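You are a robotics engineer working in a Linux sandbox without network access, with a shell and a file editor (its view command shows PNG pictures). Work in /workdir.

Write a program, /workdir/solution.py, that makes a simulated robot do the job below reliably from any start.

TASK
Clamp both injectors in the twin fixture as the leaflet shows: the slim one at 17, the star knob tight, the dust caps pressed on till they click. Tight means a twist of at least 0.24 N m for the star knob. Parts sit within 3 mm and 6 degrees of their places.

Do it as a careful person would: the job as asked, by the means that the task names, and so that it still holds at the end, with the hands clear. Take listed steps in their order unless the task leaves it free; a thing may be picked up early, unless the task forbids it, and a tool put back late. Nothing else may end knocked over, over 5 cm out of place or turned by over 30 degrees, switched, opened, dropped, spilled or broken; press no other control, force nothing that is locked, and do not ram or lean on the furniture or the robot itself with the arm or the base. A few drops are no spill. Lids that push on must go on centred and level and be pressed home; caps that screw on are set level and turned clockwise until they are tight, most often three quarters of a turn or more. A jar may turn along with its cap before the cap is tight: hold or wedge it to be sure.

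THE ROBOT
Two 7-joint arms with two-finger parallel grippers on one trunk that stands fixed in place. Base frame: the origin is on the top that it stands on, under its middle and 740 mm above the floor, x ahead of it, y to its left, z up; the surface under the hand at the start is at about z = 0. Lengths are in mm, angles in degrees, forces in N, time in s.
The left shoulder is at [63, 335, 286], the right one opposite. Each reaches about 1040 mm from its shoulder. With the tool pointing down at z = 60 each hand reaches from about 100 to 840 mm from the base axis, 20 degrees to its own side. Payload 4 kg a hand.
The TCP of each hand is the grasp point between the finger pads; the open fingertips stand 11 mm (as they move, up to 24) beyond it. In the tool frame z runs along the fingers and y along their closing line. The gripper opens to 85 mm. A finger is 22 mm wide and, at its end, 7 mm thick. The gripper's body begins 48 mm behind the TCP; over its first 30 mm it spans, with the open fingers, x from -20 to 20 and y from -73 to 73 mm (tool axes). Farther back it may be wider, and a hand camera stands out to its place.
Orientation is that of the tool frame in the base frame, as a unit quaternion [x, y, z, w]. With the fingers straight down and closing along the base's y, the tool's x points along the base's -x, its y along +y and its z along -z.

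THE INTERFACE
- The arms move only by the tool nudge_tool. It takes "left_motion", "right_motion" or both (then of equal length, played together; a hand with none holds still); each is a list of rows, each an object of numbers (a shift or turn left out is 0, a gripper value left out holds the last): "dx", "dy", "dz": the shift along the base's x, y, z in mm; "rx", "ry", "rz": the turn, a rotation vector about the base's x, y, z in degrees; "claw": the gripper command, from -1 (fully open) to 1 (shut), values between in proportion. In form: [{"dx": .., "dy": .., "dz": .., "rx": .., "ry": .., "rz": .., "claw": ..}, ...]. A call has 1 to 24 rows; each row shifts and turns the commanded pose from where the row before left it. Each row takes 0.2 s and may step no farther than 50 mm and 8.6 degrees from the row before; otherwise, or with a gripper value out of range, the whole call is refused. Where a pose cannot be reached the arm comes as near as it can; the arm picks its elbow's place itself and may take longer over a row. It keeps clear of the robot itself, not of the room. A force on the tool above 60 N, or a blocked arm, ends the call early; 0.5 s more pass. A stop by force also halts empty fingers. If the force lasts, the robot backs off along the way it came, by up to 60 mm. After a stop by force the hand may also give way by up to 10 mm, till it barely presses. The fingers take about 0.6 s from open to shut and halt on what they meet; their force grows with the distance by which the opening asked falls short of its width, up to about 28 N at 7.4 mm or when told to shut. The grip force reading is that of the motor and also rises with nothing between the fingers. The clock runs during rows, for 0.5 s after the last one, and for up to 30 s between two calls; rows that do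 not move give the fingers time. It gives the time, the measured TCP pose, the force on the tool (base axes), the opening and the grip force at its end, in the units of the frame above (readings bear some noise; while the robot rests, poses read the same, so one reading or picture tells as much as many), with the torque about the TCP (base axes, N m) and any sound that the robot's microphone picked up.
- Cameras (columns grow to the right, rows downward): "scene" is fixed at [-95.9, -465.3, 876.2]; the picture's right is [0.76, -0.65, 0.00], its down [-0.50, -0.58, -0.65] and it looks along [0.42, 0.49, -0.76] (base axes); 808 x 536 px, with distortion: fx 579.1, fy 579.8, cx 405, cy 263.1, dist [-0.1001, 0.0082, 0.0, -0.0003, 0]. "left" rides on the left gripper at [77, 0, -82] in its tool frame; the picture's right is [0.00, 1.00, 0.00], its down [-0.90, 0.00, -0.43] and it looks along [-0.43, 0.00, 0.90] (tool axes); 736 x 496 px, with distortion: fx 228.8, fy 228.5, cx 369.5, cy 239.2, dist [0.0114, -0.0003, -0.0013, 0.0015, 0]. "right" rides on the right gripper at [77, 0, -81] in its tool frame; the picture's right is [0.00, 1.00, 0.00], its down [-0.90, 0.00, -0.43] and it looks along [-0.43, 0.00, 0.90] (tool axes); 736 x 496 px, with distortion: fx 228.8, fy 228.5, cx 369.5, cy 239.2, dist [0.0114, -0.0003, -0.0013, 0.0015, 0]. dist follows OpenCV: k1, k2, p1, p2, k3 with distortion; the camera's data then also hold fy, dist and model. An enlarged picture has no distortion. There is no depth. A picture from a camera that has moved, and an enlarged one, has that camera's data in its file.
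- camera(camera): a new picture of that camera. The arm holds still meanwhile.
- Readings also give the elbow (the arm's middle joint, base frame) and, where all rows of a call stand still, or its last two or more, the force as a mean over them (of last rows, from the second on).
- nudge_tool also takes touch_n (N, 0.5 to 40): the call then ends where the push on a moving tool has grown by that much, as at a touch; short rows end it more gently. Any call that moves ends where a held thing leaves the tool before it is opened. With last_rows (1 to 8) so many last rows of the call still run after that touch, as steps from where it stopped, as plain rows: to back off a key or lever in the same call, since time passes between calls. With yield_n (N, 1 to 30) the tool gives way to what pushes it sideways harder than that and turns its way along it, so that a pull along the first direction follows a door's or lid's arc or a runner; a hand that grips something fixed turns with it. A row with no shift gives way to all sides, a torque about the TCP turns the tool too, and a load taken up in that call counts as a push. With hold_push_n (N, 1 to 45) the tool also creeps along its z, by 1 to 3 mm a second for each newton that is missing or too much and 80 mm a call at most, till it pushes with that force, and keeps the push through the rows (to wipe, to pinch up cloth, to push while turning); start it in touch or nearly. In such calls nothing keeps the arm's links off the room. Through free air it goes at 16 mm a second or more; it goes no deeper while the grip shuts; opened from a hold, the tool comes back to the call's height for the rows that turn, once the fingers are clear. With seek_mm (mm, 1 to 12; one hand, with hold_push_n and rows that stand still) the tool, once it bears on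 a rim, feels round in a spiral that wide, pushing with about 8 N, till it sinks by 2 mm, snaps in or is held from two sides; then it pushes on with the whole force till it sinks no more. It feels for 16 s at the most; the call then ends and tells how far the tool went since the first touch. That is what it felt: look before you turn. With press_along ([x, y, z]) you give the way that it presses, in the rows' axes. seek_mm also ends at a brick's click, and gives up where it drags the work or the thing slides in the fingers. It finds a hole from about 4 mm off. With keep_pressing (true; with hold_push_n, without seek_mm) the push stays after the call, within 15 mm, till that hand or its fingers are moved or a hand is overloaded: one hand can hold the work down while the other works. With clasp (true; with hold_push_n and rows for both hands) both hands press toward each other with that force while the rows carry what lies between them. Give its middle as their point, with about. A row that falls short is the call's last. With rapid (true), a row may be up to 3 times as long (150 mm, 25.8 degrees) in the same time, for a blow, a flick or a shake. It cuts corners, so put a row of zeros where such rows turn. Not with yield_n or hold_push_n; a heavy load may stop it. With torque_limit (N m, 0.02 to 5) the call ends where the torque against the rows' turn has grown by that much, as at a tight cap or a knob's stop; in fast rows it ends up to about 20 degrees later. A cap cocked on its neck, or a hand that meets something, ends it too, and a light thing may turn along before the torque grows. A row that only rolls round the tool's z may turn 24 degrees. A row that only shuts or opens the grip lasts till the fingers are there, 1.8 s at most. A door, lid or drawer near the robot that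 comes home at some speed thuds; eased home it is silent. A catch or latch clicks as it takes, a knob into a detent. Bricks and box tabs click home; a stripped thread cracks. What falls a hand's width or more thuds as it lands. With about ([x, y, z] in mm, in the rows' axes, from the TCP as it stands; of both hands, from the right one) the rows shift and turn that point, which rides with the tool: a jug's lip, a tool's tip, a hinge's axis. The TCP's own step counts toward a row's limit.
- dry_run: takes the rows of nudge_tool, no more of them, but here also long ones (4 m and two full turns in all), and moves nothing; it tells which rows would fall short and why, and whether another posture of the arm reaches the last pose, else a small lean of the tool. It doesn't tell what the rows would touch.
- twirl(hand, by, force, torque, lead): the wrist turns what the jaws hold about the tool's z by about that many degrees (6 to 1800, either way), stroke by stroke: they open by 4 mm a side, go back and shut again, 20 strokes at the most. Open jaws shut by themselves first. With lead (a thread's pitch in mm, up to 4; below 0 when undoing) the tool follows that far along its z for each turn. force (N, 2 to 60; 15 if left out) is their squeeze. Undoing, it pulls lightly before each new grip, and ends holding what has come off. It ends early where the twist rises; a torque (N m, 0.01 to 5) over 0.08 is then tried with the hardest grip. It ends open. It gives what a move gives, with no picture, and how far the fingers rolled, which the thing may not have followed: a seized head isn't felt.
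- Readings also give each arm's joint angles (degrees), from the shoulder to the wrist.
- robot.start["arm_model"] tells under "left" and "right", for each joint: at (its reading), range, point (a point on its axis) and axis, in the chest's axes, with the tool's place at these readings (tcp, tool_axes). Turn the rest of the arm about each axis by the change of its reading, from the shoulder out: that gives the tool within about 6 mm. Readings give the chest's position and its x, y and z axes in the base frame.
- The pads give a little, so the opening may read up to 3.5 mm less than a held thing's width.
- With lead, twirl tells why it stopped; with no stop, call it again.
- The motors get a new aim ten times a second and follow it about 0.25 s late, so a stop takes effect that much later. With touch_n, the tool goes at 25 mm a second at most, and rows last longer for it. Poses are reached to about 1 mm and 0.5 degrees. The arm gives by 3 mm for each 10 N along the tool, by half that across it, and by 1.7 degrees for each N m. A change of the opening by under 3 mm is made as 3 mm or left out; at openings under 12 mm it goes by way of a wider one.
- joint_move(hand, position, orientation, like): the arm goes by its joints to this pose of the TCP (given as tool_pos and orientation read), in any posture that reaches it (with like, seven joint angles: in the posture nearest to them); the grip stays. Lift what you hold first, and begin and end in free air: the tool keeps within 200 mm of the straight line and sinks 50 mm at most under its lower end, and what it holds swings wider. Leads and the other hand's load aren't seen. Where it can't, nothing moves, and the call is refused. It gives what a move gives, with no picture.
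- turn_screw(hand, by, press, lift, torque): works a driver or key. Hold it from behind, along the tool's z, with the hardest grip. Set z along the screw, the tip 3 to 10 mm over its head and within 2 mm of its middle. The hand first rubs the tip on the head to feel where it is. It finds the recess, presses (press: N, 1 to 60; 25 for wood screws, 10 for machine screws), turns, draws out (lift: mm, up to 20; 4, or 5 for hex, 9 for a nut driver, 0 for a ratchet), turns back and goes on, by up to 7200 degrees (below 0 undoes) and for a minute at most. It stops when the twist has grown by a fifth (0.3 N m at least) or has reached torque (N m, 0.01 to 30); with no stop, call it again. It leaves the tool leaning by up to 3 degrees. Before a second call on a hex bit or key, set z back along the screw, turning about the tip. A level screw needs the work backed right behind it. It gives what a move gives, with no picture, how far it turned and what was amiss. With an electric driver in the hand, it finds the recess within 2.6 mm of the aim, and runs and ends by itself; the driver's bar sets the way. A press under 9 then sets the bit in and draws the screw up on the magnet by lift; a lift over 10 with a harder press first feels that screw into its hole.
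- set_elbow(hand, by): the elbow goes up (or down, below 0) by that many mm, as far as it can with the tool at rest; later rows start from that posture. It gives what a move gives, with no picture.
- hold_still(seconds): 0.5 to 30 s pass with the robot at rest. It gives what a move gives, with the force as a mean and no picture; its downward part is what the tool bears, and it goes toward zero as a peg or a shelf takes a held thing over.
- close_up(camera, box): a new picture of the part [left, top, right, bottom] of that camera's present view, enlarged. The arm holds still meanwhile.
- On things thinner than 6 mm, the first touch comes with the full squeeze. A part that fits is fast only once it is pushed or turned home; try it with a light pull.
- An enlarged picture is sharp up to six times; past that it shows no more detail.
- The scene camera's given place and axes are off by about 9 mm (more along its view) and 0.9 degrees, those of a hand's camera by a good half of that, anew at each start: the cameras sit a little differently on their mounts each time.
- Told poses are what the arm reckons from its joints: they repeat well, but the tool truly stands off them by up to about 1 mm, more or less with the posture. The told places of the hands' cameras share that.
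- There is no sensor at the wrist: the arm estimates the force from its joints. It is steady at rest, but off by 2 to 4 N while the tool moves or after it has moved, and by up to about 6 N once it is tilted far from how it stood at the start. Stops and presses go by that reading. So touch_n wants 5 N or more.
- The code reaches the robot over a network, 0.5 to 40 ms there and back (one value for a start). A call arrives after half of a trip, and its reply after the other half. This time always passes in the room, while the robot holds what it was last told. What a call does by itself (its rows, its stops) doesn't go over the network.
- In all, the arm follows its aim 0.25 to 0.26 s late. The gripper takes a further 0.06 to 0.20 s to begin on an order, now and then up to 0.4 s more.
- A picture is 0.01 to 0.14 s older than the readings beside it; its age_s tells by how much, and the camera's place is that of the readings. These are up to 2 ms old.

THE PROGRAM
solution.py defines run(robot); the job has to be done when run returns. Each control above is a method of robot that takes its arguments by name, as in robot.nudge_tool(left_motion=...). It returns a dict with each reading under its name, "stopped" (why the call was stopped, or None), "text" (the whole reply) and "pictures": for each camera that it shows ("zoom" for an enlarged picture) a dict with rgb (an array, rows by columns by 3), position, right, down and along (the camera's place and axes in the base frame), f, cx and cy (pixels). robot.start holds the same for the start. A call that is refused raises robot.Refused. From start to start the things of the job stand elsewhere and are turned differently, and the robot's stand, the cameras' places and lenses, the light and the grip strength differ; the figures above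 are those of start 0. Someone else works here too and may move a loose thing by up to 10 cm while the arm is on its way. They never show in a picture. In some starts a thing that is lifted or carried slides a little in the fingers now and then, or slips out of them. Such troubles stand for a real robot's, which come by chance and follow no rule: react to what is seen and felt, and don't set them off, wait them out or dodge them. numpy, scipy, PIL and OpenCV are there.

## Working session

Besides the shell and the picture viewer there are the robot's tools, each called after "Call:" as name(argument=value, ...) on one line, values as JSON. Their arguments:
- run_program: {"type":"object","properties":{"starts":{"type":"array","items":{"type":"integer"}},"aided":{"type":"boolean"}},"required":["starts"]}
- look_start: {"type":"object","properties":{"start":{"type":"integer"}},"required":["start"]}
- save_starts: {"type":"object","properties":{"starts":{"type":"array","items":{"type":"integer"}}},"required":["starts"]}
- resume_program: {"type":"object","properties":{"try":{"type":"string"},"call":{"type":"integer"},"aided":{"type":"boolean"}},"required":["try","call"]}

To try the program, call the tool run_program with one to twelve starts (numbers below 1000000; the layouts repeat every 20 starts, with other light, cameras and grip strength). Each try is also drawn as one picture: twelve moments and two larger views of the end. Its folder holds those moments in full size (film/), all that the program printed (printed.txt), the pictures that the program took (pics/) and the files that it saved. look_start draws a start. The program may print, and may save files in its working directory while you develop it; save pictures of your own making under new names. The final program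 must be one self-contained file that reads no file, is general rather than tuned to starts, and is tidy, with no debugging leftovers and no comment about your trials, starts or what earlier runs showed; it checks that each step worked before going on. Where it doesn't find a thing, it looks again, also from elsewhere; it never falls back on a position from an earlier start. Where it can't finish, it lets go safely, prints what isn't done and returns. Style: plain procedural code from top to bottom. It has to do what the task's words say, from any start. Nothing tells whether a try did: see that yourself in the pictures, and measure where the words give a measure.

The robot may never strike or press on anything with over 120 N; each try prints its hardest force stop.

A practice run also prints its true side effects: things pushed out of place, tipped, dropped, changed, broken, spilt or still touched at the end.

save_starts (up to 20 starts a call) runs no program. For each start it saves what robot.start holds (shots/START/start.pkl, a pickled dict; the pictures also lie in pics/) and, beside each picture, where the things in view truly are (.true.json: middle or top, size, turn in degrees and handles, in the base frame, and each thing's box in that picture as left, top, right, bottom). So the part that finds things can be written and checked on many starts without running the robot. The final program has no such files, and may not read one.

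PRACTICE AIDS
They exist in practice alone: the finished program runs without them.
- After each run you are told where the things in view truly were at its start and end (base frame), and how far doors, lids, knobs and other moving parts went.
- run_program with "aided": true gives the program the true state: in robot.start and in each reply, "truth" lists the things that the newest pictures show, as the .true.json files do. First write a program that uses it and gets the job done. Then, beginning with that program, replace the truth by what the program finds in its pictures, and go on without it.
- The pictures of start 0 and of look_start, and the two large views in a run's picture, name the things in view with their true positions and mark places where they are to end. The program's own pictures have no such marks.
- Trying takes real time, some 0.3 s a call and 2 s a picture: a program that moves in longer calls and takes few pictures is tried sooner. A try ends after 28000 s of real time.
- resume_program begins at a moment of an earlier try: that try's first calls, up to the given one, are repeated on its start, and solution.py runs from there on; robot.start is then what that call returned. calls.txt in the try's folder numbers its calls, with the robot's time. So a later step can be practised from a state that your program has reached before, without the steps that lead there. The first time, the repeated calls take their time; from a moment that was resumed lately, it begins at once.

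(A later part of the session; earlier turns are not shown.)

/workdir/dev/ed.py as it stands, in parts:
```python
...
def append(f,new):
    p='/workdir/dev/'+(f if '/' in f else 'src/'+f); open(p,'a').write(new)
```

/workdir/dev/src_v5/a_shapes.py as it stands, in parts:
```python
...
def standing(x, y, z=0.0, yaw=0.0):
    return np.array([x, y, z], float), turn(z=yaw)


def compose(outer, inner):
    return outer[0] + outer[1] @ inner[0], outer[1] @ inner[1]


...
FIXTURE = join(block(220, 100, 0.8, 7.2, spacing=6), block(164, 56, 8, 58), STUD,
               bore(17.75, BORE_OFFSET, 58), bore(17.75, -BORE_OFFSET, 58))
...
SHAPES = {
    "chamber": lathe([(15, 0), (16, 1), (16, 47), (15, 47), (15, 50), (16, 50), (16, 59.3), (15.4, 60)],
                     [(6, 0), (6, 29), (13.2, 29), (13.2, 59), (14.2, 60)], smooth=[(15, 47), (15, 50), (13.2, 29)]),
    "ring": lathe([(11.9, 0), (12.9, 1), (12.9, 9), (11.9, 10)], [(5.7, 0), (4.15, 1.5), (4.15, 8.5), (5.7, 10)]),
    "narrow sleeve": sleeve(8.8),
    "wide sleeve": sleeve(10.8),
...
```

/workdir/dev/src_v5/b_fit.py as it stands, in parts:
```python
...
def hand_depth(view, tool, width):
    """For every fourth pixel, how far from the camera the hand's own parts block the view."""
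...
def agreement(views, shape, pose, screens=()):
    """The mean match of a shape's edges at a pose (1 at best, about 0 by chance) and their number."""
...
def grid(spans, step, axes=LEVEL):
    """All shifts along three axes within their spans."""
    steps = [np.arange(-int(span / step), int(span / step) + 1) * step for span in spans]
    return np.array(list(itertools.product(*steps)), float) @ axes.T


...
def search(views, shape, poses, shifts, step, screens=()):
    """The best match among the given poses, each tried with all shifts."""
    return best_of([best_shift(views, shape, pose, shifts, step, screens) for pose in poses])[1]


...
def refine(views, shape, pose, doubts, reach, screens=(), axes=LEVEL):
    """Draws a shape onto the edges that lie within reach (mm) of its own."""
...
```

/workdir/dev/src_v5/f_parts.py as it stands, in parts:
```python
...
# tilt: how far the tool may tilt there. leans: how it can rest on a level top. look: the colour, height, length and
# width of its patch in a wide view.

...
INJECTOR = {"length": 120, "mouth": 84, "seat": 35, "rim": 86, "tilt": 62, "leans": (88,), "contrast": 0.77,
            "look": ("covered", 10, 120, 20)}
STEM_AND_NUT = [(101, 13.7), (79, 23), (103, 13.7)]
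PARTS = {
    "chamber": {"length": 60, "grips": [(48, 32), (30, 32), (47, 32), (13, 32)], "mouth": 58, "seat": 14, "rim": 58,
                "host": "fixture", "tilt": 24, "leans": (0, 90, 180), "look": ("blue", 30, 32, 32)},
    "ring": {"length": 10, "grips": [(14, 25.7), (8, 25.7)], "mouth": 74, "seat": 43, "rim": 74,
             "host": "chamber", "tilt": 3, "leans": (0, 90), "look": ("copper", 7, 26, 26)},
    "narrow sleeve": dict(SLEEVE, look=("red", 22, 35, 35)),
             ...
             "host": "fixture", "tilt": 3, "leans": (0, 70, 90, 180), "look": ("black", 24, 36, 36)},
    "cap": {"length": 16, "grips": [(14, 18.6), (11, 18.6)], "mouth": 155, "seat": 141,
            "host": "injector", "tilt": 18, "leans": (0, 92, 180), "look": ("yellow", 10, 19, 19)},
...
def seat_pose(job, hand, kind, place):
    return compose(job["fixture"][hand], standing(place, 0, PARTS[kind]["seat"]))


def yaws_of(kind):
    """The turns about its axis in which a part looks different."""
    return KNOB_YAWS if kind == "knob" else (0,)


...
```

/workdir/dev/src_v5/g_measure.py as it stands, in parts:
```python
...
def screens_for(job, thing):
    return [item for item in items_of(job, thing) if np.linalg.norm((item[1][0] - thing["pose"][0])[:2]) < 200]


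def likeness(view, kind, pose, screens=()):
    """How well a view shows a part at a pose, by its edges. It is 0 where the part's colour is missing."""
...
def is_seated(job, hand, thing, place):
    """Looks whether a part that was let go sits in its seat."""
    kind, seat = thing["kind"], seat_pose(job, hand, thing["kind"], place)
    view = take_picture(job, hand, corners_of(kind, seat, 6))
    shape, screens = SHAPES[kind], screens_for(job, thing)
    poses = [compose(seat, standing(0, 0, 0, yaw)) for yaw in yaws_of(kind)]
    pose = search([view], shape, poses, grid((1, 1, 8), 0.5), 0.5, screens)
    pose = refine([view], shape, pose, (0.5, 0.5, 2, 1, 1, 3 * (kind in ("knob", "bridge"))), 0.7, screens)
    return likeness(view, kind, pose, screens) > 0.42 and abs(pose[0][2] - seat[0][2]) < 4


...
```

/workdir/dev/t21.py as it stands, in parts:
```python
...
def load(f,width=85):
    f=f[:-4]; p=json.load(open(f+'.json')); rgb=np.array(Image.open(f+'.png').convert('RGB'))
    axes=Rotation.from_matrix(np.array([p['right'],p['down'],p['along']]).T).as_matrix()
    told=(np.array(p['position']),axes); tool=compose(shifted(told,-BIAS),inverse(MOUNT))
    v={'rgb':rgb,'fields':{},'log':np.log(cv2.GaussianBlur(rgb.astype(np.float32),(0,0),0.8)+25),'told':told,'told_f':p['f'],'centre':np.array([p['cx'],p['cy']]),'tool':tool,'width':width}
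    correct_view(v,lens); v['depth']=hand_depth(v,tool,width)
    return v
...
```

```bash
cd /workdir; cat dev/vt.py | head -40; sed -n 1,60p dev/hooks.py | cut -c1-220
```

```text
import sys,pickle,glob,time
src=''.join(open(f).read() for f in sorted(glob.glob('/workdir/dev/src/[a-z]_*.py')))
exec(compile(src,'core','exec'))
np.set_printoptions(precision=2,suppress=True,linewidth=200)
def oldview(f,X=None,fs=0):
    q=pickle.load(open(f,'rb')); p=q['pictures']['zoom']; h=q['hand']; r=q['r']
    A=np.array([p['right'],p['down'],p['along']]).T; u,_,vt=np.linalg.svd(A); A=u@vt
    cam=(np.array(p['position']),A)
    if X is not None: cam=compose(cam,(np.array(X[:3]),turn(*X[3:])))
    v=dict(rgb=p['rgb'],log=np.log(cv2.GaussianBlur(p['rgb'].astype(np.float32),(0,0),0.8)+25),camera=cam,f=p['f']*(1+fs),centre=np.array([p['cx'],p['cy']]),fields={},
       tool=(np.array(r[h+'_tool_pos']),Rot_(r[h+'_orientation'])),r=r,side=h)
    v['depth']=hand_depth(v,v['tool'],r[h+'_width']); return v
def Rot_(q): return Rotation.from_quat(q).as_matrix()
def overlay(view,items,screens=(),crop=None,zoom=1,text=''):
    im=(255*(view['rgb']/255)**.75).astype(np.uint8)[:,:,::-1].copy()
    if zoom!=1: im=cv2.resize(im,None,fx=zoom,fy=zoom,interpolation=cv2.INTER_CUBIC)
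    for k,(shape,pose) in enumerate(items):
        e=outline(view,shape,pose,screens)
        if not len(e): continue
        for u in (project(view,to_world(pose,e[:,:3]))+.5)*zoom-.5: cv2.circle(im,(int(u[0]*16),int(u[1]*16)),16,[(0,255,0),(255,0,255),(255,255,0)][k%3],-1,cv2.LINE_AA,4)
    if crop is not None:
        u=project(view,np.array(crop[0],float))*zoom; s=crop[1]*scale_at(view,np.array(crop[0],float))*zoom
        im=cv2.warpAffine(im,np.array([[1,0,s-u[0]],[0,1,s-u[1]]],float)*(crop[2]/2/s),(crop[2],crop[2]),flags=cv2.INTER_AREA)
    im=np.ascontiguousarray(im[::-1,::-1]); cv2.putText(im,text,(4,16),0,.5,(255,0,255),1,cv2.LINE_AA)
    return im
def sheet(ims,cols,name='/workdir/pics/m1.png'):
    ims=list(ims)
    while len(ims)%cols: ims.append(0*ims[0])
    cv2.imwrite(name,np.vstack([np.hstack(ims[i:i+cols]) for i in range(0,len(ims),cols)]))
XL=[2.8,-1.07,-5.29,-0.07,-0.13,-0.35]
NAME={'spray chamber':'chamber','nozzle seat ring':'ring','narrow clamping sleeve':'narrow sleeve','wide clamping sleeve':'wide sleeve','slim injector':'slim injector','thick injector':'thick injector','clamp bridge':'bridge','clamp washer':'washer','inlet dust cap':'cap','star knob':'knob'}
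def truth(n):
    import json
    out=[]
    for f in glob.glob(f'/workdir/shots/{n%20}/pics/*.true.json'):
        for t in json.load(open(f))['things']:
            if not any(o['name']==t['name'] and o['centre']==t['centre'] for o in out): out.append(t)
    return out
def sviews(n):
    d=glob.glob(f'/workdir/runs/01[23]_start{n}')[0]


# ======================= DEV HOOKS
import pickle as _pk, time as _time, sys as _sys
np.set_printoptions(precision=2, suppress=True, linewidth=220)
_D = {'n': 0, 'calls': 0, 'job': None, 'log': open('log.txt', 'w')}
_STD = ('clock', 'tool_pos', 'orientation', 'contact_force', 'moment', 'width', 'grasp_force', 'joint angles', 'elbow', 'chest', 'joints allow', 'mean force', 'stops so far', 'truth', 'times; it has')
def _log(*a):
    j = _D['job']; print('%6.1f c%d' % (j['now']['clock'] if j else 0, _D['calls']), *a, file=_D['log']); _D['log'].flush()
class _Spy:
    def __init__(s, r): s._r = r; s.start = r.start; s.Refused = r.Refused
    def __getattr__(s, name):
        def f(**kw):
            _D['calls'] += 1
            try: r = getattr(s._r, name)(**kw)
            except s.Refused as e:
                _log('  REFUSED', name, str(e)[:300]); raise
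            if r.get('truth'): _D['truth'] = r['truth']
            ex = [l[:330] for l in r['text'].split('\n') if l.strip() and not any(k in l.split(':')[0] for k in _STD)]
            if ex and name != 'close_up' and 'every row is in reach' not in ex[0]: _log('  <' + name, _sys._getframe(2).f_code.co_name, ex)
            return r
        return f
def _slim(v): return {k: ({} if k == 'fields' else x) for k, x in v.items() if k not in ('log', 'depth', 'masks')}
def _wrap(name, after=None, before=None):
    if name not in globals(): return
    f = globals()[name]
    def g(*a, **k):
        if before: before(*a, **k)
        r = f(*a, **k)
        if after: after(r, *a, **k)
        return r
    globals()[name] = g
_new_job = new_job
def new_job(robot):
    _D['job'] = _new_job(_Spy(robot)); _D['t0'] = _time.time(); return _D['job']
def _pic(v, job, hand, points=None):
    _D['n'] += 1; v['n'] = _D['n']; v['truth'] = _D.get('truth'); v['by'] = _sys._getframe(2).f_code.co_name; v['clock'] = job['now']['clock']
    _pk.dump(_slim(v), open('v%03d.pkl' % _D['n'], 'wb')); _D['view'] = v
_wrap('take_picture', _pic)
def _cal(r, job, hand, rough):
    p = job['fixture'].get(hand); L = job['lenses'][hand]
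    _log('calib', hand, round(r), 'bias', L['bias'], 'err', L['errors'][:6], round(L['errors'][6], 4), p and (p[0], round(heading(p[1][:, 0]), 2), _D['agree']))
_wrap('calibrate', _cal)
def _state(job): return {k: x for k, x in job.items() if k not in ('robot', 'now')}
def _bear(r, job):
    _log('bearings', r and [v['n'] for v in r], {h: round(heading(p[1][:, 0])) for h, p in job['fixture'].items()}); _pk.dump(_state(job), open('bearings.pkl', 'wb'))
_wrap('get_bearings', _bear)
def _tp(r, job, hand, pose, swing=0): _log('posture', hand, swing, r, np.round(job['now'][hand + '_joint angles']).tolist()) if job['now']['clock'] > 60 else None
_wrap('take_posture', _tp)
def _trav(r, job, hand, goal):
    if not r: _log('TRAVEL FAILED', hand, goal[0], tool_pose(job, hand)[0], job['now'][hand + '_joint angles'])
_wrap('travel', _trav)
_NAME={'spray chamber':'chamber','nozzle seat ring':'ring','narrow clamping sleeve':'narrow sleeve','wide clamping sleeve':'wide sleeve','slim injector':'slim injector','thick injector':'thick injector','clamp bridge':'b
_H={'chamber':60,'ring':10,'narrow sleeve':32,'wide sleeve':32,'slim injector':120,'thick injector':120,'bridge':10,'washer':4,'cap':16,'knob':30}
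def _tr(kind, pose):
    c = to_world(pose, _H.get(kind, 0) / 2 * UP); T = _D.get('truth') or []
    T = T.get('things', []) if isinstance(T, dict) else T
    T = [t for t in T if _NAME.get(t['name']) == kind]
    if not T: return 'T-'
    t = min(T, key=lambda t: np.linalg.norm(c - t['centre']))
```

```bash
cd /workdir; cat > dev/t22.py <<'E'
exec(open('/workdir/dev/vt.py').read())
import re,collections,os
from multiprocessing import Pool
def one(d):
    out=[]
    try: b=pickle.load(open(d+'/bearings.pkl','rb'))
    except Exception: return out
    done=[]; step=None
    for l in open(d+'/log.txt'):
        m=re.search(r'STEP (.*?) (-?[\d.]+) real',l)
        if m:
            if step: done.append(step)
            step=(m.group(1),float(m.group(2)))
        m=re.search(r'seated v(\d+) True',l)
        if m and step:
            v=pickle.load(open(d+'/v%03d.pkl'%int(m.group(1)),'rb'))
            if 'width' not in v: continue
            v['log']=np.log(cv2.GaussianBlur(v['rgb'].astype(np.float32),(0,0),0.8)+25); v['depth']=hand_depth(v,v['tool'],v['width'])
            kind,place=step; seat=seat_pose(b,v['hand'],kind,place); shape=SHAPES[kind]
            screens=[(FIXTURE,b['fixture']['left'])]+[(SHAPES[k],seat_pose(b,v['hand'],k,p)) for k,p in done]
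            r=[]
            for span in (1,2.5):
                t0=time.time()
                poses=[compose(seat,standing(0,0,0,yaw)) for yaw in yaws_of(kind)]
                pose=search([v],shape,poses,grid((span,span,8),0.5),0.5,screens)
                pose=refine([v],shape,pose,(0.5,0.5,2,1,1,3*(kind in('knob','bridge'))),0.7,screens)
                r+=[*(pose[0]-seat[0]),likeness(v,kind,pose,screens),time.time()-t0]
            out.append((kind,d[-12:],r))
    return out
ds=[d for d in sorted(glob.glob('/workdir/runs/0*')) if int(d.split('/')[-1][:3])>=19 and os.path.exists(d+'/log.txt')]
with Pool(6) as p: R=sum(p.map(one,ds),[])
D=collections.defaultdict(list)
for k,d,r in R: D[k].append(r)
for k,a in D.items():
    a=np.array(a)
    print('%-15s %3d'%(k,len(a)),*['| z %.2f..%.2f xy<%.2f like>%.2f t %.2f'%(a[:,o+2].min(),a[:,o+2].max(),np.hypot(a[:,o],a[:,o+1]).max(),a[:,o+3].min(),a[:,o+4].mean()) for o in (0,5)])
E
OMP_NUM_THREADS=1 timeout 560 python3 dev/t22.py
```

```text
chamber         105 | z -0.03..1.61 xy<1.38 like>0.75 t 0.28 | z -0.03..1.61 xy<1.70 like>0.75 t 0.21
ring            104 | z -2.49..1.08 xy<1.79 like>0.67 t 0.28 | z -6.50..0.64 xy<2.88 like>0.39 t 0.14
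narrow sleeve    52 | z -0.17..1.18 xy<1.23 like>0.82 t 0.33 | z -0.17..1.18 xy<1.29 like>0.82 t 0.21
wide sleeve      52 | z -0.19..1.56 xy<1.33 like>0.83 t 0.35 | z -0.19..1.56 xy<1.33 like>0.83 t 0.24
slim injector    50 | z -1.21..2.85 xy<1.73 like>0.66 t 0.31 | z -1.01..1.98 xy<2.61 like>0.75 t 0.22
thick injector   48 | z -0.11..3.25 xy<1.39 like>0.81 t 0.33 | z -0.58..3.25 xy<2.99 like>0.86 t 0.24
bridge           47 | z -0.58..1.15 xy<1.20 like>0.84 t 0.37 | z -0.58..1.15 xy<1.48 like>0.84 t 0.27
washer           45 | z 0.39..1.96 xy<1.13 like>0.86 t 0.32 | z 0.39..1.96 xy<1.24 like>0.86 t 0.20
knob             44 | z -1.97..0.99 xy<1.36 like>0.55 t 0.56 | z -2.48..0.99 xy<1.85 like>0.55 t 0.68
cap              85 | z -1.05..2.28 xy<1.53 like>0.76 t 0.34 | z -1.05..2.77 xy<2.16 like>0.76 t 0.25
```

```bash
cd /workdir; cat > dev/t23.py <<'E'
exec(open('/workdir/dev/vt.py').read())
import re,collections,os
from multiprocessing import Pool
def one(d):
    out=[]
    try: b=pickle.load(open(d+'/bearings.pkl','rb'))
    except Exception: return out
    done=[]; step=None
    for l in open(d+'/log.txt'):
        m=re.search(r'STEP (.*?) (-?[\d.]+) real',l)
        if m:
            if step: done.append(step)
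            step=(m.group(1),float(m.group(2)))
        m=re.search(r'held v(\d+) True',l)
        if m and step and step[0]=='cap':
            v=pickle.load(open(d+'/v%03d.pkl'%int(m.group(1)),'rb'))
            if 'width' not in v or v['by']!='line_up': continue
            v['log']=np.log(cv2.GaussianBlur(v['rgb'].astype(np.float32),(0,0),0.8)+25); v['depth']=hand_depth(v,v['tool'],v['width'])
            kind,place=step; host='slim injector' if place>0 else 'thick injector'; guess=seat_pose(b,v['hand'],host,place); shape=SHAPES[host]
            screens=[(FIXTURE,b['fixture']['left'])]+[(SHAPES[k],seat_pose(b,v['hand'],k,p)) for k,p in done if k!=host]
            screens.append((SHAPES['cap'],standing(*guess[0][:2],185)))
            r=[]
            for span in (1.5,2.5):
                pose=search([v],shape,[guess],grid((span,span,0),0.5),0.5,screens)
                pose=refine([v],shape,pose,(0.7,0.7,0,0,0,0),0.7,screens)
                r+=[*(pose[0]-guess[0])[:2],agreement([v],shape,pose,screens)[0]]
            out.append((d[-12:],r))
    return out
ds=[d for d in sorted(glob.glob('/workdir/runs/0*')) if int(d.split('/')[-1][:3])>=19 and os.path.exists(d+'/log.txt')]
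with Pool(6) as p: R=sum(p.map(one,ds),[])
a=np.array([r for _,r in R]); print(len(a),a[:,2].min(),a[:,5].min(),np.sort(np.hypot(a[:,3],a[:,4]))[-6:])
for d,r in R:
    if np.hypot(r[0]-r[3],r[1]-r[4])>0.1: print(d,np.round(r,2))
E
OMP_NUM_THREADS=1 timeout 560 python3 dev/t23.py
```

```text
85 0.5828278778728638 0.5828278778728638 [1.43 1.48 1.51 1.55 1.62 1.7 ]
```

```bash
cd /workdir; python3 - <<'E'
def sub(f,a,b):
    s=open(f).read(); assert s.count(a)==1,(f,a,s.count(a)); open(f,'w').write(s.replace(a,b))
g='dev/src/g_measure.py'; f='dev/src/f_parts.py'
sub(g,'''    shape, screens = SHAPES[kind], screens_for(job, thing)
    poses = [compose(seat''','''    shape, screens, play = SHAPES[kind], screens_for(job, thing), PARTS[kind].get("play", 1.0)
    poses = [compose(seat''')
sub(g,'grid((1, 1, 8), 0.5)','grid((play, play, 8), 0.5)')
sub(g,'abs(pose[0][2] - seat[0][2]) < 4','abs(pose[0][2] - seat[0][2]) < 3 + play')
sub(f,'''            "look": ("covered", 10, 120, 20)}''','''            "play": 2.5, "look": ("covered", 10, 120, 20)}''')
sub(f,'''"grips": [(14, 18.6), (11, 18.6)], "mouth": 155, "seat": 141,''','''"grips": [(14, 18.6), (11, 18.6)], "mouth": 155, "seat": 141, "play": 2.5,''')
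sub(f,'''# width of its patch in a wide view.''','''# width of its patch in a wide view. play: how far its top may stand aside in its seat. contrast: how well its edges
# match at best.''')
E
python3 dev/build.py final; diff dev/final_v1.py solution.py; awk 'length>120' solution.py | wc -l; cp solution.py dev/final_v2.py; md5sum solution.py
```

```text
1957 lines
972c972,973
< # width of its patch in a wide view.
---
> # width of its patch in a wide view. play: how far its top may stand aside in its seat. contrast: how well its edges
> # match at best.
977c978
<             "look": ("covered", 10, 120, 20)}
---
>             "play": 2.5, "look": ("covered", 10, 120, 20)}
994c995
<     "cap": {"length": 16, "grips": [(14, 18.6), (11, 18.6)], "mouth": 155, "seat": 141,
---
>     "cap": {"length": 16, "grips": [(14, 18.6), (11, 18.6)], "mouth": 155, "seat": 141, "play": 2.5,
1196c1197
<     shape, screens = SHAPES[kind], screens_for(job, thing)
---
>     shape, screens, play = SHAPES[kind], screens_for(job, thing), PARTS[kind].get("play", 1.0)
1198c1199
<     pose = search([view], shape, poses, grid((1, 1, 8), 0.5), 0.5, screens)
---
>     pose = search([view], shape, poses, grid((play, play, 8), 0.5), 0.5, screens)
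1200c1201
<     return likeness(view, kind, pose, screens) > 0.42 and abs(pose[0][2] - seat[0][2]) < 4
---
>     return likeness(view, kind, pose, screens) > 0.42 and abs(pose[0][2] - seat[0][2]) < 3 + play
0
eec1ab8514eacd774113269fc4006065  solution.py
```

Call:
run_program(starts=[300,301,302,308,309,316,318,311])

```text
start 300: the program ran to its end; ended at 828 s after 388 calls; force stops 0; side effects: none; picture: runs/034_start300/film.png
truly, at the start (base frame, mm): spray chamber middle [438.0, -52.0, 30.0], turned -85.0 degrees; nozzle seat ring middle [200.0, 387.0, 5.0], turned 33.0 degrees; narrow clamping sleeve middle [171.0, -96.0, 16.0], turned 132.0 degrees; slim injector middle [301.0, 367.0, 64.0], turned -80.0 degrees; spray chamber middle [446.0, 49.0, 30.0], turned -136.0 degrees; nozzle seat ring middle [416.0, 148.0, 5.0], turned 167.0 degrees; wide clamping sleeve middle [235.0, -213.0, 16.0], turned -107.0 degrees; thick injector middle [313.0, 300.0, 64.0], turned -80.0 degrees; clamp bridge middle [462.0, -222.0, 18.0], turned -79.0 degrees; clamp washer middle [361.0, -135.0, 14.0], turned -87.0 degrees; inlet dust cap middle [293.0, -279.0, 8.0], turned -136.0 degrees; inlet dust cap middle [319.0, -210.0, 8.0], turned -126.0 degrees; star knob middle [378.0, -209.0, 15.0], turned 141.0 degrees; injector fixture leaflet middle [624.0, 45.0, 133.0], turned -89.0 degrees; clamp rest middle [462.0, -222.0, 7.0], turned -79.0 degrees; washer perch middle [361.0, -135.0, 6.0], turned -87.0 degrees
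truly, at the end (base frame, mm): spray chamber middle [335.0, 97.0, 44.0], turned 137.0 degrees; nozzle seat ring middle [335.0, -7.0, 48.0], turned 140.0 degrees; narrow clamping sleeve middle [335.0, 96.0, 70.0], turned -109.0 degrees; slim injector middle [336.0, 96.0, 95.0], turned 91.0 degrees; spray chamber middle [335.0, -7.0, 44.0], turned 84.0 degrees; nozzle seat ring middle [335.0, 97.0, 48.0], turned 92.0 degrees; wide clamping sleeve middle [336.0, -7.0, 70.0], turned 143.0 degrees; thick injector middle [336.0, -7.0, 95.0], turned -90.0 degrees; clamp bridge middle [335.0, 45.0, 128.0], turned 90.0 degrees; clamp washer middle [335.0, 45.0, 135.0], turned -153.0 degrees; inlet dust cap middle [336.0, 97.0, 149.0], turned -157.0 degrees; inlet dust cap middle [336.0, -7.0, 149.0], turned -96.0 degrees; star knob middle [335.0, 45.0, 152.0], turned 81.0 degrees; spacer collar middle [275.0, -555.0, 5.0], turned -90.0 degrees; square-bore drive hub middle [305.0, -675.0, 13.0], turned -78.0 degrees; thread guard cap middle [350.0, -550.0, 7.0], turned -90.0 degrees
Both injectors are clamped, the knob is tight and both caps have clicked.

start 301: the program ran to its end; ended at 819 s after 395 calls; force stops 0; side effects: none; picture: runs/034_start301/film.png
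truly, at the start (base frame, mm): spray chamber middle [481.0, 71.0, 30.0], turned -99.0 degrees; nozzle seat ring middle [411.0, 239.0, 5.0], turned 33.0 degrees; narrow clamping sleeve middle [210.0, 254.0, 16.0], turned 109.0 degrees; slim injector middle [383.0, 460.0, 64.0], turned -68.0 degrees; spray chamber middle [493.0, 368.0, 30.0], turned 166.0 degrees; nozzle seat ring middle [195.0, 559.0, 5.0], turned -114.0 degrees; wide clamping sleeve middle [216.0, -254.0, 16.0], turned 109.0 degrees; thick injector middle [408.0, 397.0, 64.0], turned -68.0 degrees; clamp bridge middle [468.0, -56.0, 18.0], turned -98.0 degrees; clamp washer middle [394.0, -36.0, 14.0], turned -102.0 degrees; inlet dust cap middle [224.0, -119.0, 8.0], turned 130.0 degrees; inlet dust cap middle [333.0, -113.0, 8.0], turned -114.0 degrees; star knob middle [364.0, -166.0, 15.0], turned -48.0 degrees; washer perch middle [394.0, -36.0, 6.0], turned -102.0 degrees; clamp rest middle [468.0, -56.0, 7.0], turned -98.0 degrees; injector fixture leaflet middle [628.0, 153.0, 133.0], turned -90.0 degrees
truly, at the end (base frame, mm): spray chamber middle [335.0, 197.0, 44.0], turned 68.0 degrees; nozzle seat ring middle [335.0, 197.0, 48.0], turned -62.0 degrees; narrow clamping sleeve middle [334.0, 197.0, 70.0], turned -131.0 degrees; slim injector middle [334.0, 196.0, 95.0], turned -99.0 degrees; spray chamber middle [335.0, 93.0, 44.0], turned 146.0 degrees; nozzle seat ring middle [335.0, 93.0, 48.0], turned 165.0 degrees; wide clamping sleeve middle [335.0, 93.0, 70.0], turned -157.0 degrees; thick injector middle [335.0, 93.0, 95.0], turned -99.0 degrees; clamp bridge middle [335.0, 145.0, 128.0], turned -90.0 degrees; clamp washer middle [335.0, 145.0, 135.0], turned -172.0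 degrees; inlet dust cap middle [335.0, 93.0, 149.0], turned -140.0 degrees; inlet dust cap middle [334.0, 196.0, 149.0], turned -25.0 degrees; star knob middle [335.0, 145.0, 152.0], turned -40.0 degrees; square-bore drive hub middle [305.0, -575.0, 13.0], turned -78.0 degrees; spacer collar middle [275.0, -455.0, 5.0], turned -90.0 degrees
Both injectors are clamped, the knob is tight and both caps have clicked.

start 302: the program ran to its end; ended at 788 s after 372 calls; force stops 0; side effects: none; picture: runs/034_start302/film.png
truly, at the start (base frame, mm): spray chamber middle [354.0, 489.0, 30.0], turned -60.0 degrees; nozzle seat ring middle [152.0, 174.0, 5.0], turned -79.0 degrees; narrow clamping sleeve middle [199.0, -57.0, 16.0], turned -142.0 degrees; slim injector middle [400.0, 374.0, 64.0], turned -103.0 degrees; spray chamber middle [120.0, 455.0, 30.0], turned 33.0 degrees; nozzle seat ring middle [421.0, 124.0, 5.0], turned -14.0 degrees; wide clamping sleeve middle [396.0, 41.0, 16.0], turned 8.0 degrees; thick injector middle [385.0, 307.0, 64.0], turned -103.0 degrees; clamp bridge middle [385.0, -113.0, 18.0], turned -98.0 degrees; clamp washer middle [277.0, -69.0, 14.0], turned -60.0 degrees; inlet dust cap middle [239.0, -199.0, 8.0], turned -83.0 degrees; inlet dust cap middle [201.0, -234.0, 8.0], turned 104.0 degrees; star knob middle [370.0, -236.0, 15.0], turned 167.0 degrees; injector fixture leaflet middle [579.0, 95.0, 133.0], turned -90.0 degrees; injector rack middle [392.0, 339.0, 26.0], turned -103.0 degrees; clamp rest middle [385.0, -113.0, 7.0], turned -98.0 degrees
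truly, at the end (base frame, mm): spray chamber middle [285.0, 147.0, 44.0], turned -63.0 degrees; narrow clamping sleeve middle [285.0, 146.0, 70.0], turned -15.0 degrees; slim injector middle [285.0, 146.0, 95.0], turned -91.0 degrees; nozzle seat ring middle [285.0, 146.0, 48.0], turned -167.0 degrees; wide clamping sleeve middle [286.0, 43.0, 70.0], turned -30.0 degrees; thick injector middle [286.0, 43.0, 95.0], turned -26.0 degrees; clamp bridge middle [285.0, 94.0, 128.0], turned -90.0 degrees; clamp washer middle [285.0, 95.0, 135.0], turned 40.0 degrees; inlet dust cap middle [285.0, 146.0, 149.0], turned 7.0 degrees; inlet dust cap middle [286.0, 43.0, 149.0], turned 174.0 degrees; star knob middle [285.0, 95.0, 152.0], turned 118.0 degrees; square-bore drive hub middle [255.0, -625.0, 13.0], turned -78.0 degrees; spacer collar middle [225.0, -505.0, 5.0], turned -90.0 degrees; thread guard cap middle [300.0, -500.0, 7.0], turned -90.0 degrees; drive pin middle [375.0, -623.0, 26.0], turned -90.0 degrees; drive pin middle [375.0, -581.0, 26.0], turned -90.0 degrees
Both injectors are clamped, the knob is tight and both caps have clicked.

start 308: the program ran to its end; ended at 874 s after 401 calls; force stops 0; side effects: none; picture: runs/034_start308/film.png
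truly, at the start (base frame, mm): spray chamber middle [146.0, -52.0, 30.0], turned 166.0 degrees; nozzle seat ring middle [185.0, 211.0, 5.0], turned -27.0 degrees; narrow clamping sleeve middle [177.0, 66.0, 16.0], turned -158.0 degrees; slim injector middle [391.0, 247.0, 64.0], turned -68.0 degrees; spray chamber middle [413.0, -9.0, 30.0], turned 4.0 degrees; nozzle seat ring middle [219.0, 267.0, 5.0], turned 68.0 degrees; wide clamping sleeve middle [190.0, -195.0, 16.0], turned 96.0 degrees; thick injector middle [417.0, 185.0, 64.0], turned -68.0 degrees; clamp bridge middle [413.0, -238.0, 18.0], turned -73.0 degrees; clamp washer middle [278.0, -185.0, 14.0], turned -81.0 degrees; inlet dust cap middle [108.0, -397.0, 8.0], turned 15.0 degrees; inlet dust cap middle [242.0, -326.0, 8.0], turned 89.0 degrees; star knob middle [284.0, -247.0, 15.0], turned 91.0 degrees; injector fixture leaflet middle [579.0, 45.0, 133.0], turned -90.0 degrees; clamp rest middle [413.0, -238.0, 7.0], turned -73.0 degrees; washer perch middle [278.0, -185.0, 6.0], turned -81.0 degrees
truly, at the end (base frame, mm): spray chamber middle [285.0, -7.0, 44.0], turned -90.0 degrees; nozzle seat ring middle [285.0, -6.0, 48.0], turned 82.0 degrees; narrow clamping sleeve middle [285.0, 97.0, 70.0], turned -37.0 degrees; slim injector middle [285.0, 96.0, 95.0], turned -90.0 degrees; spray chamber middle [285.0, 97.0, 44.0], turned 27.0 degrees; nozzle seat ring middle [285.0, 97.0, 48.0], turned 179.0 degrees; wide clamping sleeve middle [284.0, -6.0, 70.0], turned 28.0 degrees; thick injector middle [285.0, -7.0, 95.0], turned -92.0 degrees; clamp bridge middle [285.0, 45.0, 128.0], turned 90.0 degrees; clamp washer middle [285.0, 45.0, 135.0], turned -57.0 degrees; inlet dust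 cap middle [285.0, -6.0, 149.0], turned 106.0 degrees; inlet dust cap middle [285.0, 96.0, 149.0], turned 90.0 degrees; star knob middle [285.0, 45.0, 152.0], turned -56.0 degrees; spacer collar middle [225.0, -555.0, 5.0], turned -90.0 degrees; square-bore drive hub middle [255.0, -675.0, 13.0], turned -78.0 degrees; thread guard cap middle [300.0, -550.0, 7.0], turned -90.0 degrees
Both injectors are clamped, the knob is tight and both caps have clicked.

start 309: the program ran to its end; ended at 866 s after 408 calls; force stops 0; side effects: none; picture: runs/034_start309/film.png
truly, at the start (base frame, mm): spray chamber middle [163.0, -35.0, 30.0], turned 105.0 degrees; nozzle seat ring middle [436.0, 249.0, 5.0], turned -143.0 degrees; narrow clamping sleeve middle [77.0, -431.0, 16.0], turned 89.0 degrees; slim injector middle [325.0, 177.0, 64.0], turned -91.0 degrees; spray chamber middle [422.0, 16.0, 30.0], turned 142.0 degrees; nozzle seat ring middle [226.0, 129.0, 5.0], turned 131.0 degrees; wide clamping sleeve middle [79.0, -246.0, 16.0], turned -35.0 degrees; thick injector middle [323.0, 109.0, 64.0], turned -91.0 degrees; clamp bridge middle [398.0, -196.0, 18.0], turned -79.0 degrees; clamp washer middle [310.0, -251.0, 14.0], turned -90.0 degrees; inlet dust cap middle [156.0, -472.0, 8.0], turned -86.0 degrees; inlet dust cap middle [241.0, -403.0, 8.0], turned 8.0 degrees; star knob middle [296.0, -321.0, 15.0], turned 54.0 degrees; drive pin middle [375.0, -647.0, 26.0], turned -90.0 degrees; injector fixture leaflet middle [562.0, -104.0, 133.0], turned -90.0 degrees; drive pin middle [375.0, -689.0, 26.0], turned -90.0 degrees
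truly, at the end (base frame, mm): spray chamber middle [285.0, -107.0, 44.0], turned 87.0 degrees; nozzle seat ring middle [285.0, -3.0, 48.0], turned -83.0 degrees; narrow clamping sleeve middle [285.0, -3.0, 70.0], turned 121.0 degrees; slim injector middle [285.0, -3.0, 95.0], turned 89.0 degrees; spray chamber middle [285.0, -3.0, 44.0], turned -54.0 degrees; nozzle seat ring middle [285.0, -107.0, 48.0], turned -131.0 degrees; wide clamping sleeve middle [284.0, -107.0, 70.0], turned 154.0 degrees; thick injector middle [284.0, -107.0, 95.0], turned -147.0 degrees; clamp bridge middle [285.0, -55.0, 128.0], turned -90.0 degrees; clamp washer middle [285.0, -55.0, 135.0], turned 12.0 degrees; inlet dust cap middle [285.0, -3.0, 149.0], turned 85.0 degrees; inlet dust cap middle [284.0, -107.0, 149.0], turned -53.0 degrees; star knob middle [285.0, -55.0, 152.0], turned 4.0 degrees; spacer collar middle [225.0, -655.0, 5.0], turned -90.0 degrees; thread guard cap middle [300.0, -650.0, 7.0], turned -90.0 degrees; square-bore drive hub middle [255.0, -775.0, 13.0], turned -78.0 degrees
Both injectors are clamped, the knob is tight and both caps have clicked.

start 316: the program ran to its end; ended at 838 s after 398 calls; force stops 0; side effects: none; picture: runs/034_start316/film.png
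truly, at the start (base frame, mm): spray chamber middle [326.0, 28.0, 30.0], turned -163.0 degrees; nozzle seat ring middle [-10.0, 256.0, 5.0], turned 115.0 degrees; narrow clamping sleeve middle [374.0, 144.0, 16.0], turned -133.0 degrees; slim injector middle [228.0, 360.0, 64.0], turned -79.0 degrees; spray chamber middle [359.0, 267.0, 30.0], turned -152.0 degrees; nozzle seat ring middle [224.0, 515.0, 5.0], turned 137.0 degrees; wide clamping sleeve middle [328.0, -66.0, 16.0], turned -90.0 degrees; thick injector middle [241.0, 293.0, 64.0], turned -79.0 degrees; clamp bridge middle [389.0, -182.0, 18.0], turned -93.0 degrees; clamp washer middle [155.0, -49.0, 14.0], turned -68.0 degrees; inlet dust cap middle [54.0, -228.0, 8.0], turned 137.0 degrees; inlet dust cap middle [287.0, -288.0, 8.0], turned -107.0 degrees; star knob middle [196.0, -241.0, 15.0], turned -30.0 degrees; injector fixture leaflet middle [528.0, 126.0, 133.0], turned -91.0 degrees; clamp rest middle [389.0, -182.0, 7.0], turned -93.0 degrees; injector rack middle [234.0, 325.0, 26.0], turned -79.0 degrees
truly, at the end (base frame, mm): spray chamber middle [235.0, 147.0, 44.0], turned -21.0 degrees; narrow clamping sleeve middle [234.0, 148.0, 70.0], turned -67.0 degrees; slim injector middle [234.0, 148.0, 95.0], turned -36.0 degrees; spray chamber middle [235.0, 43.0, 44.0], turned -133.0 degrees; nozzle seat ring middle [235.0, 148.0, 48.0], turned -148.0 degrees; wide clamping sleeve middle [235.0, 44.0, 70.0], turned 0.0 degrees; thick injector middle [234.0, 44.0, 95.0], turned -30.0 degrees; clamp bridge middle [234.0, 95.0, 128.0], turned -90.0 degrees; clamp washer middle [235.0, 95.0, 135.0], turned 180.0 degrees; inlet dust cap middle [234.0, 148.0, 149.0], turned 86.0 degrees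; inlet dust cap middle [234.0, 44.0, 149.0], turned -17.0 degrees; star knob middle [235.0, 95.0, 152.0], turned -70.0 degrees; square-bore drive hub middle [205.0, -625.0, 13.0], turned -78.0 degrees; spacer collar middle [175.0, -505.0, 5.0], turned -90.0 degrees; drive pin middle [325.0, -623.0, 26.0], turned -90.0 degrees; drive pin middle [325.0, -581.0, 26.0], turned -90.0 degrees
Both injectors are clamped, the knob is tight and both caps have clicked.

start 318: the program ran to its end; ended at 866 s after 406 calls; force stops 0; side effects: none; picture: runs/034_start318/film.png
truly, at the start (base frame, mm): spray chamber middle [257.0, 340.0, 30.0], turned 75.0 degrees; nozzle seat ring middle [388.0, 197.0, 5.0], turned -97.0 degrees; narrow clamping sleeve middle [316.0, 200.0, 16.0], turned -43.0 degrees; slim injector middle [366.0, 341.0, 64.0], turned -88.0 degrees; spray chamber middle [428.0, 457.0, 30.0], turned 87.0 degrees; nozzle seat ring middle [230.0, 242.0, 5.0], turned 62.0 degrees; wide clamping sleeve middle [441.0, -49.0, 16.0], turned -117.0 degrees; thick injector middle [369.0, 273.0, 64.0], turned -88.0 degrees; clamp bridge middle [479.0, -193.0, 18.0], turned -90.0 degrees; clamp washer middle [225.0, -71.0, 14.0], turned -123.0 degrees; inlet dust cap middle [112.0, -255.0, 8.0], turned -162.0 degrees; inlet dust cap middle [308.0, -161.0, 8.0], turned -152.0 degrees; star knob middle [297.0, -217.0, 15.0], turned -21.0 degrees; clamp rest middle [479.0, -193.0, 7.0], turned -90.0 degrees; injector fixture leaflet middle [593.0, 129.0, 133.0], turned -90.0 degrees; washer perch middle [225.0, -71.0, 6.0], turned -123.0 degrees
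truly, at the end (base frame, mm): spray chamber middle [335.0, -7.0, 44.0], turned 36.0 degrees; nozzle seat ring middle [335.0, 96.0, 48.0], turned -142.0 degrees; narrow clamping sleeve middle [335.0, 96.0, 70.0], turned 37.0 degrees; slim injector middle [335.0, 96.0, 95.0], turned -90.0 degrees; spray chamber middle [335.0, 97.0, 44.0], turned 76.0 degrees; nozzle seat ring middle [335.0, -7.0, 48.0], turned 167.0 degrees; wide clamping sleeve middle [335.0, -7.0, 70.0], turned -48.0 degrees; thick injector middle [335.0, -7.0, 95.0], turned -90.0 degrees; clamp bridge middle [335.0, 45.0, 128.0], turned 90.0 degrees; clamp washer middle [335.0, 45.0, 135.0], turned -140.0 degrees; inlet dust cap middle [335.0, -7.0, 149.0], turned 49.0 degrees; inlet dust cap middle [335.0, 96.0, 149.0], turned 170.0 degrees; star knob middle [335.0, 45.0, 152.0], turned 7.0 degrees; spacer collar middle [275.0, -555.0, 5.0], turned -90.0 degrees; square-bore drive hub middle [305.0, -675.0, 13.0], turned -78.0 degrees; thread guard cap middle [350.0, -550.0, 7.0], turned -90.0 degrees
Both injectors are clamped, the knob is tight and both caps have clicked.

start 311: the program ran to its end; ended at 793 s after 397 calls; force stops 0; side effects: none; picture: runs/034_start311/film.png
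truly, at the start (base frame, mm): spray chamber middle [480.0, 318.0, 30.0], turned -67.0 degrees; nozzle seat ring middle [394.0, 617.0, 5.0], turned 38.0 degrees; narrow clamping sleeve middle [145.0, -10.0, 16.0], turned 174.0 degrees; slim injector middle [403.0, 478.0, 64.0], turned -87.0 degrees; spray chamber middle [158.0, 291.0, 30.0], turned -169.0 degrees; nozzle seat ring middle [548.0, 466.0, 5.0], turned 39.0 degrees; wide clamping sleeve middle [484.0, 104.0, 16.0], turned 162.0 degrees; thick injector middle [407.0, 410.0, 64.0], turned -87.0 degrees; clamp bridge middle [449.0, -102.0, 18.0], turned -91.0 degrees; clamp washer middle [442.0, 27.0, 14.0], turned -95.0 degrees; inlet dust cap middle [194.0, -198.0, 8.0], turned 49.0 degrees; inlet dust cap middle [208.0, -158.0, 8.0], turned 6.0 degrees; star knob middle [199.0, -17.0, 15.0], turned 6.0 degrees; injector rack middle [405.0, 442.0, 26.0], turned -87.0 degrees; washer perch middle [442.0, 27.0, 6.0], turned -95.0 degrees; injector fixture leaflet middle [629.0, 195.0, 133.0], turned -90.0 degrees
truly, at the end (base frame, mm): spray chamber middle [335.0, 247.0, 44.0], turned -38.0 degrees; nozzle seat ring middle [335.0, 143.0, 48.0], turned 34.0 degrees; narrow clamping sleeve middle [335.0, 247.0, 70.0], turned 123.0 degrees; slim injector middle [335.0, 246.0, 95.0], turned -90.0 degrees; spray chamber middle [335.0, 143.0, 44.0], turned 143.0 degrees; nozzle seat ring middle [335.0, 247.0, 48.0], turned -55.0 degrees; wide clamping sleeve middle [335.0, 143.0, 70.0], turned -139.0 degrees; thick injector middle [336.0, 142.0, 95.0], turned -170.0 degrees; clamp bridge middle [335.0, 195.0, 128.0], turned -90.0 degrees; clamp washer middle [335.0, 195.0, 135.0], turned -171.0 degrees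; inlet dust cap middle [336.0, 142.0, 149.0], turned 140.0 degrees; inlet dust cap middle [335.0, 246.0, 149.0], turned 46.0 degrees; star knob middle [335.0, 195.0, 152.0], turned 14.0 degrees; square-bore drive hub middle [305.0, -525.0, 13.0], turned -78.0 degrees; spacer collar middle [275.0, -405.0, 5.0], turned -90.0 degrees
Both injectors are clamped, the knob is tight and both caps have clicked.
```

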